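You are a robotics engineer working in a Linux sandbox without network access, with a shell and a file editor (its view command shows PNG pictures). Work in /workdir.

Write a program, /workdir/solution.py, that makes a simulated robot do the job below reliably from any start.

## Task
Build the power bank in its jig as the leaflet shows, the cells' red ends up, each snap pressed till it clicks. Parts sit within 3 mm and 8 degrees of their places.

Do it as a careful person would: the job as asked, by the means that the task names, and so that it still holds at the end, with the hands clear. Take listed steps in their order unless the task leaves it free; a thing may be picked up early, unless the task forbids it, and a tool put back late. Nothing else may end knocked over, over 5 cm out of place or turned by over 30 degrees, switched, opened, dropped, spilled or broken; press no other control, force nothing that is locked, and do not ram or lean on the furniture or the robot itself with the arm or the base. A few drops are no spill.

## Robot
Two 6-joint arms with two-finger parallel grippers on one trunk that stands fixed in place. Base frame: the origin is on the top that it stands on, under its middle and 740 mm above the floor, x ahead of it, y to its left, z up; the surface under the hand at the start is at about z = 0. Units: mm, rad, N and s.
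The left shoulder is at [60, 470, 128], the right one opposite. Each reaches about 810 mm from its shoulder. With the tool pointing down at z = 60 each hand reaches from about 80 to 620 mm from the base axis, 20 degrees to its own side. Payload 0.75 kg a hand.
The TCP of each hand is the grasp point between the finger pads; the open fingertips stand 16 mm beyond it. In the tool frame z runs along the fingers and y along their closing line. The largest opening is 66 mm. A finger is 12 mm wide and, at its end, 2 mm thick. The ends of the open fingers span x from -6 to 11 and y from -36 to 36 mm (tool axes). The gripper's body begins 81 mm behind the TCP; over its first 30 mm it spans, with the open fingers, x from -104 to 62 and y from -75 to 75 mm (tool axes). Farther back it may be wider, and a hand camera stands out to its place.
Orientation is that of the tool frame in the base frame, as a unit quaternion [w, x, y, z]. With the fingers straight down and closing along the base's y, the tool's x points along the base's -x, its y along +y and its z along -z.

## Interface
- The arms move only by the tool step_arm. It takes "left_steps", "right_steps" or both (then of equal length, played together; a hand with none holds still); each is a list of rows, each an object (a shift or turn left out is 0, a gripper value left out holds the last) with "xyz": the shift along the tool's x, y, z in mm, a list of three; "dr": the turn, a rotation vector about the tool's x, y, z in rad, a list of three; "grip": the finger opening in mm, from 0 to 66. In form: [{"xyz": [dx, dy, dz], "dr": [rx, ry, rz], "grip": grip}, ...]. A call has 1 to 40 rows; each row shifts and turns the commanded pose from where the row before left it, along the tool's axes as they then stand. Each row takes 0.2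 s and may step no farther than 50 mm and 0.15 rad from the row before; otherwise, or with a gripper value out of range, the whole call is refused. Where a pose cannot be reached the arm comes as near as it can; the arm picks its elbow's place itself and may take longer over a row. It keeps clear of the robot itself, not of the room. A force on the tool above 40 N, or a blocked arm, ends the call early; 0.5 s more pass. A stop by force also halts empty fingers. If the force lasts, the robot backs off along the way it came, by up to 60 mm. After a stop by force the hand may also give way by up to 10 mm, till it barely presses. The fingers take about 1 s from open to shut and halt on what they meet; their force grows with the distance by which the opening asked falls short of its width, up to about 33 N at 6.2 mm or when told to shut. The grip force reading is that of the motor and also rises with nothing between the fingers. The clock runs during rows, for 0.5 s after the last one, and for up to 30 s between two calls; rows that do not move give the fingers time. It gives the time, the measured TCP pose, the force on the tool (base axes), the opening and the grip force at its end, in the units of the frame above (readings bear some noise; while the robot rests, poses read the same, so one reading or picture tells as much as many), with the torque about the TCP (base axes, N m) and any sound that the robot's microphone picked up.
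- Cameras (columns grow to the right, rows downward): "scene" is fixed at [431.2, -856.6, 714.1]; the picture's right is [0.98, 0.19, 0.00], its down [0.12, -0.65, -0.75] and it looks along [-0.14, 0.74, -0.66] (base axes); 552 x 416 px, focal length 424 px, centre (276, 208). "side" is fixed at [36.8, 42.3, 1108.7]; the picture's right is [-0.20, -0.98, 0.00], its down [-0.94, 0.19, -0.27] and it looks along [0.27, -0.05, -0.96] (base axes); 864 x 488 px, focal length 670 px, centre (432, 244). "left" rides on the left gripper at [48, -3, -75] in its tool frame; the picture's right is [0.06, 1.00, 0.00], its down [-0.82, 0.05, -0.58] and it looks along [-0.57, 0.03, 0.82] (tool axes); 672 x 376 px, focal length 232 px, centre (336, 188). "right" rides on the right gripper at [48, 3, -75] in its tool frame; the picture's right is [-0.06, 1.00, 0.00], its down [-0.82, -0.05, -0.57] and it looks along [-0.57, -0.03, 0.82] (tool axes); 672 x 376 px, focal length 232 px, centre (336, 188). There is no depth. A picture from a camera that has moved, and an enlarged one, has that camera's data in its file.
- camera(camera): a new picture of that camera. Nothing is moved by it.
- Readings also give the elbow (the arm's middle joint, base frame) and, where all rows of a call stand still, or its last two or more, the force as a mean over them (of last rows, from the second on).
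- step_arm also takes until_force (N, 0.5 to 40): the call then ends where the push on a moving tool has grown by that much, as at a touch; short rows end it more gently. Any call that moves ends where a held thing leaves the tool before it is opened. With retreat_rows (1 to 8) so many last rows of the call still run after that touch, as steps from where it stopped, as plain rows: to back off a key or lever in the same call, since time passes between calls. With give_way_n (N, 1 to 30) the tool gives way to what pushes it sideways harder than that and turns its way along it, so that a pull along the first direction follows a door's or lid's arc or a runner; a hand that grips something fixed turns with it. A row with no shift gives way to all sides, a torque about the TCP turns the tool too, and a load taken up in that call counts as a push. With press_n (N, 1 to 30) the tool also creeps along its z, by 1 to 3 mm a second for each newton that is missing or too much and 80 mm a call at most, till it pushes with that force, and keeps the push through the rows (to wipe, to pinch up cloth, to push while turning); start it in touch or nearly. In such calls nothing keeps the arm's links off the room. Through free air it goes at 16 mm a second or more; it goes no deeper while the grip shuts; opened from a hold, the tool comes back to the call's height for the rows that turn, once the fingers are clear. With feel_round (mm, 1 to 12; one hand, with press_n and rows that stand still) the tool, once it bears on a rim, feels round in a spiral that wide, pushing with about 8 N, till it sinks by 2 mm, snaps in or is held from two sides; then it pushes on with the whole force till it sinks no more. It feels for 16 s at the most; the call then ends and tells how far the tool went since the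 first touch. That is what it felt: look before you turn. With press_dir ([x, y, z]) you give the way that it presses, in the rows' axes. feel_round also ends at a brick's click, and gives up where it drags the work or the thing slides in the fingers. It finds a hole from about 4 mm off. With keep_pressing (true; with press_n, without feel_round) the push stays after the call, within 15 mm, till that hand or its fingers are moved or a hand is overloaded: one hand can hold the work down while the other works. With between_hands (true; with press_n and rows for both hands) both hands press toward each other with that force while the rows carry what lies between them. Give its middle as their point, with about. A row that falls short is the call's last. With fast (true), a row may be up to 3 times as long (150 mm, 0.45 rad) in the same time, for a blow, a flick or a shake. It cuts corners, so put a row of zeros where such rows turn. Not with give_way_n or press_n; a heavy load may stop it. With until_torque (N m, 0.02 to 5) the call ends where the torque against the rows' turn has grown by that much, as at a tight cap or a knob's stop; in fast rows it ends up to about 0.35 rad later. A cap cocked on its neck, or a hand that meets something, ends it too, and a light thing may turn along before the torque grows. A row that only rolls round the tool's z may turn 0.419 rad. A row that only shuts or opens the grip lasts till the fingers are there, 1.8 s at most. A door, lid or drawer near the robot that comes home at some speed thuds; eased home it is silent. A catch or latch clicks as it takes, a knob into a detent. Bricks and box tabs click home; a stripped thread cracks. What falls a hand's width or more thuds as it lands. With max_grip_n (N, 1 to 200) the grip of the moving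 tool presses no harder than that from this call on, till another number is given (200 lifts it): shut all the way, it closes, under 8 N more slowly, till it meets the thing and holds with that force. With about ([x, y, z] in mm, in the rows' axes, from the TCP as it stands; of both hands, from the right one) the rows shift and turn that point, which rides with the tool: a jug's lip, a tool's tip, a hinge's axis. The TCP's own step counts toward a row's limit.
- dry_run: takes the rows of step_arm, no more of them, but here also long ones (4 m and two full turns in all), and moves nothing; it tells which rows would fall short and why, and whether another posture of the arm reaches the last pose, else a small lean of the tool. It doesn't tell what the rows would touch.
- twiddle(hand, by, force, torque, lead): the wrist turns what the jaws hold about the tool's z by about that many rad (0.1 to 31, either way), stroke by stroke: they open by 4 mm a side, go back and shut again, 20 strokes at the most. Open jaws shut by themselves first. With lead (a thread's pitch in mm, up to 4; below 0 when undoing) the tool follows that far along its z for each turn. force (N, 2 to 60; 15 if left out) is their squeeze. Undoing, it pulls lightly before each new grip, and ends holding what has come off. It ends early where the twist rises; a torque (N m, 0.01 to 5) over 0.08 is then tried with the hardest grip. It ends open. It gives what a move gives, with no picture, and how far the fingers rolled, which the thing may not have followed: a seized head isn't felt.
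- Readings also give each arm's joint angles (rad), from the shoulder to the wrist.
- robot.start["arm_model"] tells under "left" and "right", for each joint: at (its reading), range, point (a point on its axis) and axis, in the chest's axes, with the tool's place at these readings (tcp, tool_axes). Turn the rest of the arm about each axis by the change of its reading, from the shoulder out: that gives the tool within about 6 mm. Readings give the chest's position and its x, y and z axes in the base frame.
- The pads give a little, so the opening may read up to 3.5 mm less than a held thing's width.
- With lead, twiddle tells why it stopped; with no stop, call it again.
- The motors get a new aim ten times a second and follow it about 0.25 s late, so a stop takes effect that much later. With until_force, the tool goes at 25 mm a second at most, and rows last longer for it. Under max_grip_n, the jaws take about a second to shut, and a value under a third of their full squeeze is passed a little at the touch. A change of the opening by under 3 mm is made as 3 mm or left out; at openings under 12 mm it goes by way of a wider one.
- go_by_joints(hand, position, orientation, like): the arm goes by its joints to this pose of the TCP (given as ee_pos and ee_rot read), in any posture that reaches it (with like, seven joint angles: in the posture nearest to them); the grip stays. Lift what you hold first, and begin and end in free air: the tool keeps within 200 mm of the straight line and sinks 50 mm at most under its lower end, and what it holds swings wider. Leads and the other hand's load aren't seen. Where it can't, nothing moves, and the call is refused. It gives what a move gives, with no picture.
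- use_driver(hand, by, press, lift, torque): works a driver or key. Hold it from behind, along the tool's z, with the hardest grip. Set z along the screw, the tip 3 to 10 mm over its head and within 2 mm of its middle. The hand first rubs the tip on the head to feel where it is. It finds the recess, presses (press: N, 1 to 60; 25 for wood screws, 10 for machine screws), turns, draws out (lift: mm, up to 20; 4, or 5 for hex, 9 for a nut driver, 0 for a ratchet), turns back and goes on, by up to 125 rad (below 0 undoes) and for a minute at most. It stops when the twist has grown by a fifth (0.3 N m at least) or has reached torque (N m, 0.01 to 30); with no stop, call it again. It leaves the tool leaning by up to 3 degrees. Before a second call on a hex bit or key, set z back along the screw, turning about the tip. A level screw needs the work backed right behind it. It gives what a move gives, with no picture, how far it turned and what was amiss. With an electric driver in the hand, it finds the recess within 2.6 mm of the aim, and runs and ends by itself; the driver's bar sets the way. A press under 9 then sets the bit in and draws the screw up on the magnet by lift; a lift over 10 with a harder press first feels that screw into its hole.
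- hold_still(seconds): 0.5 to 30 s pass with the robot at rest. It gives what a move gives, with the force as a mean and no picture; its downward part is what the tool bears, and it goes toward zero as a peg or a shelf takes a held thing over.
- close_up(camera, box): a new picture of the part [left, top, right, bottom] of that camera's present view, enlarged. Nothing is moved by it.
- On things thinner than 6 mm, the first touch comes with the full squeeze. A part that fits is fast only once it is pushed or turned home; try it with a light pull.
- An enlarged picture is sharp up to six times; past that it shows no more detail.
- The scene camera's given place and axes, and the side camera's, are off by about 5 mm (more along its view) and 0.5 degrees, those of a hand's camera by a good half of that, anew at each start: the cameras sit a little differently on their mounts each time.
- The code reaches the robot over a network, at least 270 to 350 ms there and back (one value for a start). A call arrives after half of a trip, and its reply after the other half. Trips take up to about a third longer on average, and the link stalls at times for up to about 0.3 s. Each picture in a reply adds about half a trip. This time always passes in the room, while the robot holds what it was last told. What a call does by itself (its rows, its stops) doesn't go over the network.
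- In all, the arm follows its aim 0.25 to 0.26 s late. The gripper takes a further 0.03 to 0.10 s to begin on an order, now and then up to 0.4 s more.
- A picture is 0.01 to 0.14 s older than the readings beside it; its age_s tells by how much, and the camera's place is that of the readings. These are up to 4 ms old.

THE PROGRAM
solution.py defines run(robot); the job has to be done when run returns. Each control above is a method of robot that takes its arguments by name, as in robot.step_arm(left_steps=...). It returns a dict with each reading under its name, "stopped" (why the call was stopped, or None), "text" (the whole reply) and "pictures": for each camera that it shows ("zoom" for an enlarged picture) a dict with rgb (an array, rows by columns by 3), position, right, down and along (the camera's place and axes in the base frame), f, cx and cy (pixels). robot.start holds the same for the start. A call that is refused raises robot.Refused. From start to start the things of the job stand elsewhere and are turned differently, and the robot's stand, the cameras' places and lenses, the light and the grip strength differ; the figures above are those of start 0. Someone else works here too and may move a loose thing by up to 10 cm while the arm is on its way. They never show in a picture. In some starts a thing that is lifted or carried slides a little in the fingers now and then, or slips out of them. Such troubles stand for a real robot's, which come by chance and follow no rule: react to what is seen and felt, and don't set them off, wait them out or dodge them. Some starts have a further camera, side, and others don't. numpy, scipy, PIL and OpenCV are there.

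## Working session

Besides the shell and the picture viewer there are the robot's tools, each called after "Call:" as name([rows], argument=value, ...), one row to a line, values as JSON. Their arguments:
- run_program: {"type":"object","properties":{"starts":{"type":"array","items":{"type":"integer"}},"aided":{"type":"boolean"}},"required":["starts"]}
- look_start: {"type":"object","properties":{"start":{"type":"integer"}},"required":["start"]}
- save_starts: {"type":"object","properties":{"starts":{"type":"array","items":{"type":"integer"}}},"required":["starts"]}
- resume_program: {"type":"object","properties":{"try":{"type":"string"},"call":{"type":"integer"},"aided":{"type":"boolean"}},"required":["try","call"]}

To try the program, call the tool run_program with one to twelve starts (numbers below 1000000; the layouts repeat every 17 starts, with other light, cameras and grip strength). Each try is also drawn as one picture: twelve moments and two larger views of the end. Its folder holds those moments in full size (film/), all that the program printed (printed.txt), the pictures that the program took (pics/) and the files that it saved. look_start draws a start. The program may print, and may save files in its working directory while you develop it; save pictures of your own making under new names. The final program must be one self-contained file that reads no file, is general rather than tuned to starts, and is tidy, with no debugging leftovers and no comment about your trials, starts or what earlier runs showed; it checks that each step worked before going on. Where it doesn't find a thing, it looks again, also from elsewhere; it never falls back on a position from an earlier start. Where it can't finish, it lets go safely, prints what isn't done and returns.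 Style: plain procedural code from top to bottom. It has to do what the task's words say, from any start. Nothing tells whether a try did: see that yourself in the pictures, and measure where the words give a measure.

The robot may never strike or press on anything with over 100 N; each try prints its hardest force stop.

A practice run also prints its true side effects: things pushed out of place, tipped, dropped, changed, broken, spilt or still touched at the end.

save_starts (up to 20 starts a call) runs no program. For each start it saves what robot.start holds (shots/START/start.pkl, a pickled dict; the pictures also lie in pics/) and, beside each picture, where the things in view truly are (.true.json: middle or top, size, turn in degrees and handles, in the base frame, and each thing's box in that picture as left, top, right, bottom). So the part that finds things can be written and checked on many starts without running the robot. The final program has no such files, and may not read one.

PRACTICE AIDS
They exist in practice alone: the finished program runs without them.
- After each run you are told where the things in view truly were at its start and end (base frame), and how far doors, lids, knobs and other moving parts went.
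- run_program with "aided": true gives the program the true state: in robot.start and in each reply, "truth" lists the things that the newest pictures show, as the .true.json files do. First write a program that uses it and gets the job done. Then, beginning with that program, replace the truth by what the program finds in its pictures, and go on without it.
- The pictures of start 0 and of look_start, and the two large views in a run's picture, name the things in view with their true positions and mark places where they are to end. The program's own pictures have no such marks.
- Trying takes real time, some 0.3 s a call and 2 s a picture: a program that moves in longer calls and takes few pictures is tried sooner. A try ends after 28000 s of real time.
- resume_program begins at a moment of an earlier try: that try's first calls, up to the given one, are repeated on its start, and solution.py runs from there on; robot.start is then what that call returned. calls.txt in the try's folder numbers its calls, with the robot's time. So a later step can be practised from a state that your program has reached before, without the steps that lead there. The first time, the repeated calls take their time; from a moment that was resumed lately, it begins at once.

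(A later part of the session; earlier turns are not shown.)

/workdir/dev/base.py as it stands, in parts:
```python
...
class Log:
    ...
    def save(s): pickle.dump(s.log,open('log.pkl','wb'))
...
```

Call:
run_program(starts=[34,35,36,38,39,41,43,47,48,49], aided=true)

```text
start 34: the program ran to its end; ended at 2020 s after 1002 calls; force stops 1, the hardest at 40 N; side effects: none; picture: runs/021_start34/film.png
truly, at the start (base frame, mm): round cell middle [364.0, 40.0, 33.0], turned 65.0 degrees; round cell middle [174.0, -39.0, 33.0], turned 133.0 degrees; round cell middle [113.0, -165.0, 33.0], turned 7.0 degrees; round cell middle [354.0, -38.0, 33.0], turned 136.0 degrees; round cell middle [336.0, 125.0, 33.0], turned -76.0 degrees; round cell middle [294.0, 343.0, 33.0], turned 125.0 degrees; round cell middle [552.0, 160.0, 33.0], turned -55.0 degrees; round cell middle [183.0, 5.0, 33.0], turned -178.0 degrees; lower cell spacer middle [423.0, 104.0, 13.0], turned 166.0 degrees; upper cell spacer middle [373.0, 265.0, 11.0], turned -130.0 degrees; contact plate middle [339.0, -266.0, 14.0], turned -84.0 degrees; charging circuit middle [476.0, -296.0, 8.0], turned 67.0 degrees; charge display middle [262.0, -243.0, 18.0], turned -84.0 degrees; blue sleeve middle [511.0, -422.0, 28.0], turned 22.0 degrees; top cap middle [430.0, -49.0, 8.0], turned -85.0 degrees; bottom cap middle [265.0, -100.0, 14.0], turned -90.0 degrees
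truly, at the end (base frame, mm): round cell middle [340.0, 73.0, 9.0], turned 36.0 degrees; round cell middle [338.0, -100.0, 9.0], turned -156.0 degrees; round cell middle [398.0, -165.0, 11.0], turned 17.0 degrees; round cell middle [274.0, -77.0, 26.0], turned 114.0 degrees; round cell middle [333.0, -192.0, 9.0], turned -67.0 degrees; round cell middle [368.0, -24.0, 9.0], turned -127.0 degrees; round cell middle [115.0, -99.0, 9.0], turned -61.0 degrees; round cell middle [274.0, -95.0, 26.0], turned -135.0 degrees; lower cell spacer middle [414.0, -187.0, 24.0], turned 12.0 degrees; upper cell spacer middle [373.0, 265.0, 11.0], turned -130.0 degrees; contact plate middle [339.0, -266.0, 14.0], turned -84.0 degrees; charging circuit middle [476.0, -296.0, 8.0], turned 67.0 degrees; charge display middle [262.0, -243.0, 18.0], turned -84.0 degrees; torch emitter middle [267.0, -292.0, 18.0], turned -84.0 degrees; blue sleeve middle [511.0, -422.0, 28.0], turned 22.0 degrees; top cap middle [437.0, -48.0, 8.0], turned -81.0 degrees
FAILED the cell does not go in
wall 1839 cpu 180

start 35: the program ran to its end; ended at 1353 s after 720 calls; force stops 0; side effects: none; picture: runs/021_start35/film.png
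truly, at the start (base frame, mm): round cell middle [127.0, 125.0, 33.0], turned -135.0 degrees; round cell middle [137.0, 182.0, 33.0], turned -147.0 degrees; round cell middle [336.0, 215.0, 33.0], turned -125.0 degrees; round cell middle [336.0, -88.0, 33.0], turned -24.0 degrees; round cell middle [461.0, 52.0, 33.0], turned -91.0 degrees; round cell middle [354.0, 25.0, 33.0], turned 5.0 degrees; round cell middle [485.0, -33.0, 33.0], turned -51.0 degrees; round cell middle [436.0, -34.0, 33.0], turned 117.0 degrees; lower cell spacer middle [351.0, 343.0, 13.0], turned 6.0 degrees; upper cell spacer middle [432.0, 180.0, 11.0], turned 141.0 degrees; contact plate middle [310.0, -294.0, 14.0], turned -89.0 degrees; charging circuit middle [343.0, -156.0, 11.0], turned 20.0 degrees; charge display middle [236.0, -264.0, 18.0], turned -89.0 degrees; torch emitter middle [237.0, -314.0, 18.0], turned -89.0 degrees; blue sleeve middle [418.0, -257.0, 28.0], turned -174.0 degrees; top cap middle [141.0, -114.0, 8.0], turned -59.0 degrees
truly, at the end (base frame, mm): round cell middle [254.0, -133.0, 42.0], turned -125.0 degrees; round cell middle [275.0, -90.0, 42.0], turned 57.0 degrees; round cell middle [276.0, -133.0, 42.0], turned -136.0 degrees; round cell middle [254.0, -68.0, 42.0], turned -11.0 degrees; round cell middle [275.0, -111.0, 42.0], turned -95.0 degrees; round cell middle [254.0, -112.0, 42.0], turned 34.0 degrees; round cell middle [275.0, -68.0, 42.0], turned -86.0 degrees; round cell middle [254.0, -90.0, 42.0], turned 146.0 degrees; lower cell spacer middle [265.0, -100.0, 23.0], turned -90.0 degrees; upper cell spacer middle [264.0, -101.0, 74.0], turned 90.0 degrees; contact plate middle [264.0, -102.0, 80.0], turned -90.0 degrees; charging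 circuit middle [264.0, -102.0, 89.0], turned -89.0 degrees; charge display middle [271.0, -115.0, 89.0], turned -89.0 degrees; torch emitter middle [252.0, -121.0, 89.0], turned -28.0 degrees; blue sleeve middle [265.0, -100.0, 58.0], turned 90.0 degrees; top cap middle [264.0, -100.0, 102.0], turned -90.0 degrees
ALL DONE
wall 1430 cpu 97

start 36: the program ran to its end; ended at 1306 s after 642 calls; force stops 0; side effects: none; picture: runs/021_start36/film.png
truly, at the start (base frame, mm): round cell middle [244.0, 45.0, 33.0], turned -40.0 degrees; round cell middle [407.0, 110.0, 33.0], turned 161.0 degrees; round cell middle [189.0, 157.0, 33.0], turned 120.0 degrees; round cell middle [230.0, -46.0, 9.0], turned 91.0 degrees; round cell middle [423.0, 40.0, 33.0], turned -30.0 degrees; round cell middle [391.0, -55.0, 33.0], turned 5.0 degrees; round cell middle [512.0, 22.0, 33.0], turned 2.0 degrees; round cell middle [396.0, 239.0, 33.0], turned -127.0 degrees; lower cell spacer middle [483.0, -62.0, 13.0], turned -164.0 degrees; upper cell spacer middle [385.0, 413.0, 11.0], turned 125.0 degrees; contact plate middle [287.0, -161.0, 14.0], turned -58.0 degrees; charging circuit middle [255.0, -331.0, 14.0], turned -38.0 degrees; charge display middle [207.0, -174.0, 18.0], turned -58.0 degrees; torch emitter middle [234.0, -216.0, 18.0], turned -58.0 degrees; blue sleeve middle [546.0, -259.0, 28.0], turned -65.0 degrees; top cap middle [350.0, -263.0, 14.0], turned -58.0 degrees
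truly, at the end (base frame, mm): round cell middle [291.0, -32.0, 36.0], turned -48.0 degrees; round cell middle [316.0, 32.0, 43.0], turned -113.0 degrees; round cell middle [291.0, 11.0, 36.0], turned 97.0 degrees; round cell middle [317.0, -32.0, 43.0], turned 83.0 degrees; round cell middle [316.0, 10.0, 43.0], turned -17.0 degrees; round cell middle [291.0, -11.0, 36.0], turned 48.0 degrees; round cell middle [316.0, -11.0, 43.0], turned 17.0 degrees; round cell middle [291.0, 32.0, 36.0], turned -132.0 degrees; lower cell spacer middle [309.0, 0.0, 36.0], turned -90.0 degrees; upper cell spacer middle [307.0, -1.0, 73.0], turned 90.0 degrees; contact plate middle [287.0, -161.0, 14.0], turned -58.0 degrees; charging circuit middle [255.0, -331.0, 14.0], turned -38.0 degrees; charge display middle [207.0, -174.0, 18.0], turned -58.0 degrees; torch emitter middle [234.0, -216.0, 18.0], turned -58.0 degrees; blue sleeve middle [546.0, -259.0, 28.0], turned -65.0 degrees; top cap middle [350.0, -263.0, 14.0], turned -58.0 degrees
FAILED no way to move the upper spacer
wall 1297 cpu 139

start 38: the program ran to its end; ended at 1414 s after 756 calls; force stops 1, the hardest at 40 N; side effects: none; picture: runs/021_start38/film.png
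truly, at the start (base frame, mm): round cell middle [533.0, 248.0, 33.0], turned 94.0 degrees; round cell middle [535.0, 142.0, 33.0], turned 83.0 degrees; round cell middle [515.0, 49.0, 33.0], turned 69.0 degrees; round cell middle [227.0, 65.0, 33.0], turned -158.0 degrees; round cell middle [397.0, 401.0, 33.0], turned 155.0 degrees; round cell middle [469.0, 46.0, 33.0], turned -148.0 degrees; round cell middle [198.0, 415.0, 33.0], turned -167.0 degrees; round cell middle [168.0, 118.0, 33.0], turned -162.0 degrees; lower cell spacer middle [487.0, -46.0, 13.0], turned 72.0 degrees; upper cell spacer middle [456.0, 300.0, 11.0], turned -5.0 degrees; contact plate middle [352.0, -144.0, 14.0], turned -86.0 degrees; charging circuit middle [401.0, 53.0, 8.0], turned 100.0 degrees; charge display middle [276.0, -117.0, 18.0], turned -86.0 degrees; torch emitter middle [279.0, -167.0, 18.0], turned -86.0 degrees; blue sleeve middle [503.0, -224.0, 28.0], turned 6.0 degrees; top cap middle [188.0, -254.0, 8.0], turned -109.0 degrees
truly, at the end (base frame, mm): round cell middle [304.0, 17.0, 42.0], turned 34.0 degrees; round cell middle [325.0, 60.0, 42.0], turned 77.0 degrees; round cell middle [325.0, 17.0, 42.0], turned -11.0 degrees; round cell middle [304.0, 39.0, 42.0], turned -175.0 degrees; round cell middle [304.0, 82.0, 42.0], turned 104.0 degrees; round cell middle [325.0, 39.0, 42.0], turned -147.0 degrees; round cell middle [325.0, 82.0, 42.0], turned -126.0 degrees; round cell middle [304.0, 60.0, 42.0], turned 178.0 degrees; lower cell spacer middle [315.0, 49.0, 23.0], turned 90.0 degrees; upper cell spacer middle [314.0, 49.0, 74.0], turned -90.0 degrees; contact plate middle [315.0, 50.0, 80.0], turned -90.0 degrees; charging circuit middle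 [315.0, 50.0, 89.0], turned -90.0 degrees; charge display middle [322.0, 37.0, 89.0], turned -91.0 degrees; torch emitter middle [303.0, 31.0, 89.0], turned -89.0 degrees; blue sleeve middle [314.0, 50.0, 58.0], turned 90.0 degrees; top cap middle [314.0, 50.0, 102.0], turned -90.0 degrees
ALL DONE
wall 1457 cpu 85

start 39: the program ran to its end; ended at 1274 s after 688 calls; force stops 0; side effects: none; picture: runs/021_start39/film.png
truly, at the start (base frame, mm): round cell middle [131.0, 100.0, 33.0], turned 77.0 degrees; round cell middle [478.0, 208.0, 33.0], turned -104.0 degrees; round cell middle [355.0, 58.0, 33.0], turned -66.0 degrees; round cell middle [131.0, 237.0, 33.0], turned 117.0 degrees; round cell middle [487.0, 20.0, 33.0], turned -18.0 degrees; round cell middle [159.0, -64.0, 33.0], turned -159.0 degrees; round cell middle [199.0, 8.0, 33.0], turned 142.0 degrees; round cell middle [417.0, -1.0, 33.0], turned 174.0 degrees; lower cell spacer middle [457.0, 99.0, 13.0], turned 93.0 degrees; upper cell spacer middle [393.0, 342.0, 11.0], turned 102.0 degrees; contact plate middle [284.0, -223.0, 14.0], turned -116.0 degrees; charging circuit middle [115.0, -270.0, 8.0], turned -129.0 degrees; charge display middle [231.0, -163.0, 18.0], turned -116.0 degrees; blue sleeve middle [442.0, -359.0, 28.0], turned 136.0 degrees; top cap middle [449.0, -126.0, 8.0], turned 34.0 degrees; bottom cap middle [315.0, -50.0, 14.0], turned -90.0 degrees
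truly, at the end (base frame, mm): round cell middle [303.0, -18.0, 42.0], turned 97.0 degrees; round cell middle [325.0, -18.0, 42.0], turned -68.0 degrees; round cell middle [303.0, -83.0, 42.0], turned -31.0 degrees; round cell middle [325.0, -40.0, 42.0], turned 120.0 degrees; round cell middle [325.0, -61.0, 42.0], turned -11.0 degrees; round cell middle [303.0, -40.0, 42.0], turned -141.0 degrees; round cell middle [325.0, -83.0, 42.0], turned -99.0 degrees; round cell middle [303.0, -62.0, 42.0], turned -147.0 degrees; lower cell spacer middle [314.0, -51.0, 23.0], turned 90.0 degrees; upper cell spacer middle [314.0, -51.0, 74.0], turned 90.0 degrees; contact plate middle [314.0, -51.0, 80.0], turned -90.0 degrees; charging circuit middle [314.0, -51.0, 89.0], turned -90.0 degrees; charge display middle [321.0, -64.0, 89.0], turned -90.0 degrees; blue sleeve middle [314.0, -50.0, 58.0], turned 90.0 degrees; top cap middle [314.0, -50.0, 102.0], turned -90.0 degrees; power knob middle [314.0, -86.0, 112.0], turned -109.0 degrees
ALL DONE
wall 1335 cpu 82

start 41: the program ran to its end; ended at 1355 s after 732 calls; force stops 0; side effects: none; picture: runs/021_start41/film.png
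truly, at the start (base frame, mm): round cell middle [127.0, -28.0, 33.0], turned -121.0 degrees; round cell middle [384.0, 223.0, 33.0], turned 32.0 degrees; round cell middle [344.0, 114.0, 33.0], turned -27.0 degrees; round cell middle [319.0, -1.0, 33.0], turned 102.0 degrees; round cell middle [133.0, 52.0, 33.0], turned -170.0 degrees; round cell middle [362.0, -51.0, 33.0], turned -128.0 degrees; round cell middle [314.0, 206.0, 33.0], turned -79.0 degrees; round cell middle [403.0, -15.0, 33.0], turned -174.0 degrees; lower cell spacer middle [80.0, 163.0, 13.0], turned -9.0 degrees; upper cell spacer middle [19.0, 317.0, 11.0], turned 92.0 degrees; contact plate middle [266.0, -216.0, 14.0], turned -90.0 degrees; charging circuit middle [373.0, -193.0, 8.0], turned -44.0 degrees; charge display middle [192.0, -184.0, 18.0], turned -90.0 degrees; torch emitter middle [192.0, -234.0, 18.0], turned -90.0 degrees; blue sleeve middle [429.0, -420.0, 28.0], turned -141.0 degrees; top cap middle [65.0, -302.0, 8.0], turned -34.0 degrees
truly, at the end (base frame, mm): round cell middle [204.0, -19.0, 42.0], turned -147.0 degrees; round cell middle [225.0, -19.0, 42.0], turned 77.0 degrees; round cell middle [226.0, -83.0, 42.0], turned 40.0 degrees; round cell middle [205.0, -83.0, 42.0], turned 143.0 degrees; round cell middle [204.0, -40.0, 42.0], turned -155.0 degrees; round cell middle [204.0, -61.0, 42.0], turned -93.0 degrees; round cell middle [225.0, -62.0, 42.0], turned 101.0 degrees; round cell middle [225.0, -40.0, 42.0], turned -173.0 degrees; lower cell spacer middle [215.0, -51.0, 23.0], turned 90.0 degrees; upper cell spacer middle [215.0, -51.0, 74.0], turned -90.0 degrees; contact plate middle [215.0, -51.0, 80.0], turned -89.0 degrees; charging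 circuit middle [215.0, -51.0, 89.0], turned -90.0 degrees; charge display middle [222.0, -64.0, 89.0], turned -89.0 degrees; torch emitter middle [203.0, -71.0, 89.0], turned -112.0 degrees; blue sleeve middle [214.0, -51.0, 58.0], turned 90.0 degrees; top cap middle [214.0, -51.0, 102.0], turned -90.0 degrees
ALL DONE
wall 1567 cpu 94

start 43: the program ran to its end; ended at 1294 s after 709 calls; force stops 1, the hardest at 42 N; side effects: none; picture: runs/021_start43/film.png
truly, at the start (base frame, mm): round cell middle [149.0, 271.0, 33.0], turned -28.0 degrees; round cell middle [384.0, 64.0, 33.0], turned 59.0 degrees; round cell middle [297.0, 108.0, 9.0], turned 178.0 degrees; round cell middle [419.0, 166.0, 33.0], turned 156.0 degrees; round cell middle [280.0, 411.0, 33.0], turned -13.0 degrees; round cell middle [158.0, 137.0, 33.0], turned -64.0 degrees; round cell middle [360.0, 142.0, 33.0], turned 61.0 degrees; round cell middle [126.0, -25.0, 33.0], turned 138.0 degrees; lower cell spacer middle [450.0, -8.0, 13.0], turned 86.0 degrees; upper cell spacer middle [408.0, 256.0, 11.0], turned 128.0 degrees; contact plate middle [316.0, -166.0, 14.0], turned -90.0 degrees; charging circuit middle [407.0, -132.0, 8.0], turned -44.0 degrees; charge display middle [242.0, -135.0, 18.0], turned -90.0 degrees; torch emitter middle [242.0, -185.0, 18.0], turned -90.0 degrees; blue sleeve middle [434.0, -405.0, 28.0], turned -144.0 degrees; top cap middle [172.0, -311.0, 11.0], turned 146.0 degrees
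truly, at the end (base frame, mm): round cell middle [254.0, 32.0, 42.0], turned -24.0 degrees; round cell middle [275.0, 31.0, 42.0], turned 103.0 degrees; round cell middle [275.0, -33.0, 42.0], turned -9.0 degrees; round cell middle [275.0, 10.0, 42.0], turned 132.0 degrees; round cell middle [275.0, -11.0, 42.0], turned 176.0 degrees; round cell middle [253.0, 10.0, 42.0], turned -80.0 degrees; round cell middle [254.0, -33.0, 42.0], turned 14.0 degrees; round cell middle [254.0, -11.0, 42.0], turned 147.0 degrees; lower cell spacer middle [265.0, -1.0, 23.0], turned 90.0 degrees; upper cell spacer middle [264.0, -1.0, 74.0], turned 90.0 degrees; contact plate middle [264.0, -2.0, 80.0], turned -90.0 degrees; charging circuit middle [264.0, -2.0, 89.0], turned -89.0 degrees; charge display middle [271.0, -15.0, 89.0], turned -90.0 degrees; torch emitter middle [253.0, -21.0, 89.0], turned -148.0 degrees; blue sleeve middle [264.0, -1.0, 59.0], turned 90.0 degrees; top cap middle [264.0, -1.0, 103.0], turned -90.0 degrees
ALL DONE
wall 1350 cpu 89

start 47: the program ran to its end; ended at 1040 s after 584 calls; force stops 0; side effects: none; picture: runs/021_start47/film.png
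truly, at the start (base frame, mm): round cell middle [527.0, 254.0, 33.0], turned -50.0 degrees; round cell middle [87.0, 168.0, 33.0], turned -136.0 degrees; round cell middle [409.0, -148.0, 33.0], turned -146.0 degrees; round cell middle [187.0, -78.0, 33.0], turned -95.0 degrees; round cell middle [436.0, 155.0, 33.0], turned -96.0 degrees; round cell middle [269.0, -213.0, 12.0], turned -154.0 degrees; round cell middle [340.0, 56.0, 33.0], turned -173.0 degrees; round cell middle [175.0, -11.0, 33.0], turned -165.0 degrees; lower cell spacer middle [386.0, -20.0, 13.0], turned 95.0 degrees; upper cell spacer middle [346.0, 285.0, 11.0], turned -2.0 degrees; contact plate middle [314.0, -286.0, 14.0], turned -87.0 degrees; charging circuit middle [361.0, -218.0, 10.0], turned -4.0 degrees; charge display middle [239.0, -258.0, 18.0], turned -87.0 degrees; torch emitter middle [242.0, -308.0, 18.0], turned -87.0 degrees; blue sleeve middle [496.0, -481.0, 28.0], turned -13.0 degrees; top cap middle [112.0, -197.0, 8.0], turned -89.0 degrees
truly, at the end (base frame, mm): round cell middle [275.0, -90.0, 42.0], turned -56.0 degrees; round cell middle [275.0, -68.0, 42.0], turned -62.0 degrees; round cell middle [254.0, -111.0, 42.0], turned -101.0 degrees; round cell middle [254.0, -68.0, 42.0], turned -117.0 degrees; round cell middle [275.0, -111.0, 42.0], turned -99.0 degrees; round cell middle [275.0, -133.0, 42.0], turned 124.0 degrees; round cell middle [253.0, -133.0, 42.0], turned -146.0 degrees; round cell middle [254.0, -90.0, 42.0], turned -148.0 degrees; lower cell spacer middle [265.0, -100.0, 23.0], turned 90.0 degrees; upper cell spacer middle [264.0, -101.0, 74.0], turned -90.0 degrees; contact plate middle [264.0, -101.0, 80.0], turned -90.0 degrees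; charging circuit middle [264.0, -101.0, 89.0], turned -89.0 degrees; charge display middle [271.0, -114.0, 89.0], turned -89.0 degrees; torch emitter middle [252.0, -120.0, 89.0], turned -116.0 degrees; blue sleeve middle [264.0, -101.0, 58.0], turned 90.0 degrees; top cap middle [264.0, -101.0, 102.0], turned -90.0 degrees
ALL DONE
wall 1109 cpu 72

start 48: the program ran to its end; ended at 1105 s after 615 calls; force stops 0; side effects: none; picture: runs/021_start48/film.png
truly, at the start (base frame, mm): round cell middle [287.0, 69.0, 33.0], turned -92.0 degrees; round cell middle [320.0, 109.0, 33.0], turned -91.0 degrees; round cell middle [424.0, 257.0, 33.0], turned -70.0 degrees; round cell middle [378.0, 124.0, 33.0], turned -86.0 degrees; round cell middle [117.0, -44.0, 33.0], turned 29.0 degrees; round cell middle [129.0, 38.0, 33.0], turned -70.0 degrees; round cell middle [403.0, 175.0, 33.0], turned 16.0 degrees; round cell middle [123.0, 276.0, 33.0], turned 53.0 degrees; lower cell spacer middle [33.0, 126.0, 13.0], turned -22.0 degrees; upper cell spacer middle [205.0, 356.0, 11.0], turned -160.0 degrees; contact plate middle [300.0, -248.0, 14.0], turned -85.0 degrees; charging circuit middle [419.0, -165.0, 8.0], turned 109.0 degrees; charge display middle [224.0, -224.0, 18.0], turned -85.0 degrees; blue sleeve middle [-43.0, -196.0, 28.0], turned 47.0 degrees; top cap middle [380.0, 30.0, 8.0], turned -36.0 degrees; bottom cap middle [215.0, -50.0, 14.0], turned -90.0 degrees
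truly, at the end (base frame, mm): round cell middle [204.0, -82.0, 42.0], turned -60.0 degrees; round cell middle [204.0, -61.0, 42.0], turned -127.0 degrees; round cell middle [225.0, -39.0, 42.0], turned -82.0 degrees; round cell middle [226.0, -82.0, 42.0], turned -78.0 degrees; round cell middle [203.0, -17.0, 42.0], turned 26.0 degrees; round cell middle [204.0, -39.0, 42.0], turned -64.0 degrees; round cell middle [225.0, -61.0, 42.0], turned -21.0 degrees; round cell middle [225.0, -18.0, 42.0], turned 124.0 degrees; lower cell spacer middle [214.0, -50.0, 23.0], turned -90.0 degrees; upper cell spacer middle [215.0, -50.0, 74.0], turned -90.0 degrees; contact plate middle [215.0, -50.0, 80.0], turned -90.0 degrees; charging circuit middle [215.0, -50.0, 89.0], turned -90.0 degrees; charge display middle [222.0, -63.0, 89.0], turned -90.0 degrees; blue sleeve middle [215.0, -49.0, 58.0], turned 90.0 degrees; top cap middle [215.0, -49.0, 102.0], turned -90.0 degrees; power knob middle [215.0, -85.0, 112.0], turned -86.0 degrees
ALL DONE
wall 1179 cpu 71

start 49: the program ran to its end; ended at 1374 s after 778 calls; force stops 2, the hardest at 40 N; side effects: none; picture: runs/021_start49/film.png
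truly, at the start (base frame, mm): round cell middle [550.0, 306.0, 33.0], turned -45.0 degrees; round cell middle [243.0, 79.0, 33.0], turned 40.0 degrees; round cell middle [493.0, 77.0, 33.0], turned 143.0 degrees; round cell middle [157.0, 7.0, 33.0], turned -159.0 degrees; round cell middle [213.0, 144.0, 33.0], turned -172.0 degrees; round cell middle [384.0, 156.0, 33.0], turned -13.0 degrees; round cell middle [110.0, 190.0, 33.0], turned 123.0 degrees; round cell middle [195.0, 28.0, 33.0], turned -12.0 degrees; lower cell spacer middle [415.0, 76.0, 13.0], turned -54.0 degrees; upper cell spacer middle [396.0, 469.0, 11.0], turned -117.0 degrees; contact plate middle [367.0, -98.0, 14.0], turned -90.0 degrees; charging circuit middle [183.0, -207.0, 8.0], turned -178.0 degrees; charge display middle [293.0, -67.0, 18.0], turned -90.0 degrees; torch emitter middle [293.0, -117.0, 18.0], turned -90.0 degrees; blue sleeve middle [502.0, -201.0, 28.0], turned 70.0 degrees; top cap middle [231.0, -358.0, 8.0], turned 26.0 degrees
truly, at the end (base frame, mm): round cell middle [325.0, 38.0, 42.0], turned -79.0 degrees; round cell middle [304.0, 60.0, 42.0], turned 17.0 degrees; round cell middle [325.0, 17.0, 42.0], turned 143.0 degrees; round cell middle [304.0, 17.0, 42.0], turned -143.0 degrees; round cell middle [304.0, 39.0, 42.0], turned 169.0 degrees; round cell middle [325.0, 82.0, 42.0], turned 51.0 degrees; round cell middle [304.0, 81.0, 42.0], turned 148.0 degrees; round cell middle [325.0, 60.0, 42.0], turned 33.0 degrees; lower cell spacer middle [315.0, 49.0, 23.0], turned -90.0 degrees; upper cell spacer middle [315.0, 49.0, 74.0], turned 90.0 degrees; contact plate middle [315.0, 49.0, 80.0], turned -90.0 degrees; charging circuit middle [315.0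, 49.0, 89.0], turned -90.0 degrees; charge display middle [322.0, 36.0, 89.0], turned -90.0 degrees; torch emitter middle [303.0, 30.0, 89.0], turned -105.0 degrees; blue sleeve middle [314.0, 49.0, 58.0], turned 90.0 degrees; top cap middle [314.0, 49.0, 102.0], turned -90.0 degrees
ALL DONE
wall 1437 cpu 96
```

```bash
cd /workdir
for s in 34 35 36 38 39 41 43 47 48 49; do echo "== $s"; grep -E "SETBACK|otherwise|gone|closer|FAILED|Error" runs/021_start$s/notes.txt | cut -c1-130 | head -14; done
```

```text
== 34
138 SETBACK the cell slipped out of the hand
149 closer cell 0.72 [ 203.8 -152.8   13.3] 81 #25
209 SETBACK the cell slipped out of the hand
222 closer cell 0.11 [ 274.5 -132.5   38. ] 3 #47
226 closer cell 0.16 [254.5 -95.8  41.3] 90 #49
231 closer cell 0.53 [340.8  72.1   4.2] 92 #51
328 SETBACK the right arm was stopped: stopped in row 6 (right hand): the force on the tool passed its limit at 40 N (the readings
341 closer cell 0.58 [ 202.5 -155.1   16.7] 85 #82
344 lies otherwise [ 2.1 -9.1  7.   0.1 -2.4 -1.1]
354 SETBACK the fingers did not close on the cell
366 closer cell 0.67 [ 196.2 -150.3   10.9] 83 #87
394 SETBACK the cell is not to be seen in its seat
406 closer cell 0.55 [ 383.6 -143.7   18.4] 93 #98
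409 SETBACK the cell is not where it was
== 35
290 SETBACK the cell is not to be seen in its seat
301 closer cell 0.74 [ 332.3 -138.2   13.8] 80 #75
== 36
332 SETBACK the upper spacer is not where it was
344 closer upper spacer 0.83 [408.7 464.9  10.6] 0 #84
372 SETBACK the upper spacer slipped out of the hand
384 closer upper spacer 0.85 [289.4  -2.5  76.1] 15 #95
418 SETBACK the upper spacer is not to be seen in its seat
428 closer upper spacer 0.43 [386.1  -2.7  13.6] 165 #108
484 SETBACK the upper spacer does not go home
496 closer upper spacer 0.74 [305.7  -3.8  72.7] 0 #126
535 SETBACK the upper spacer is not to be seen in its seat
546 closer upper spacer 0.60 [302.1  -3.6  72.9] 8 #139
546 SETBACK no way to move the upper spacer
556 closer upper spacer 0.59 [302.3  -3.9  72.8] 8 #141
556 SETBACK no way to move the upper spacer
566 closer upper spacer 0.59 [302.3  -3.4  73. ] 8 #143
== 38
546 SETBACK the sleeve is not where it was
558 closer sleeve 0.79 [ 477.7 -142.1   28.4] 90 #154
570 SETBACK the sleeve is not to be made out in the hand
574 SETBACK the right arm was stopped: stopped in row 5 (right hand): the force on the tool passed its limit at 40 N (the readings
592 closer sleeve 0.76 [ 479.2 -128.9   28.1] 90 #160
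== 39
111 SETBACK the cell slipped out of the hand
123 closer cell 0.70 [161.   51.    2.4] 93 #16
330 SETBACK the cell is not where it was
342 closer cell 0.62 [160.9  51.    3.1] 92 #82
== 41
75 SETBACK the lower spacer is not where it was
87 closer lower spacer 0.86 [  6.  207.9  12.7] 0 #4
545 SETBACK the sleeve does not go home
555 closer sleeve 0.56 [209.5 -49.8  57.8] 1 #161
618 SETBACK the sleeve does not go in
== 43
115 SETBACK the cell slipped out of the hand
126 closer cell 0.58 [309.4 490.5  11.1] 82 #16
298 SETBACK the left arm was stopped: stopped in row 6 (left hand): the force on the tool passed its limit at 42 N (the readings a
311 closer cell 0.62 [309.6 490.5   9.9] 82 #74
== 47
== 48
439 lies otherwise [ 0.1 11.3  7.8  0.4 -0.1  1.3]
== 49
447 SETBACK the sleeve is not to be made out in the hand
450 SETBACK the sleeve is not to be made out in the hand
466 closer sleeve 0.79 [ 516.  -202.4   27.5] 90 #140
476 SETBACK the sleeve is not to be made out in the hand
492 closer sleeve 0.80 [ 524.2 -206.5   27.3] 90 #145
547 SETBACK the sleeve slipped out of the hand
560 closer sleeve 0.76 [137.5  27.7  27. ] 90 #160
655 SETBACK the sleeve does not go home
665 closer sleeve 0.61 [312.1  51.6  58.4] 1 #186
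```

```bash
cd /workdir && python3 - <<'E'
from PIL import Image
import glob
ims=[]
for r in ('020_start20','021_start35','021_start48'):
    im=Image.open(f'runs/{r}/film.png'); ims.append(im.crop((50,600,590,1000)))
W=Image.new('RGB',(540*3,400))
for i,im in enumerate(ims): W.paste(im,(540*i,0))
W.save('view/a.png')
E
```

```text
(no output)
```

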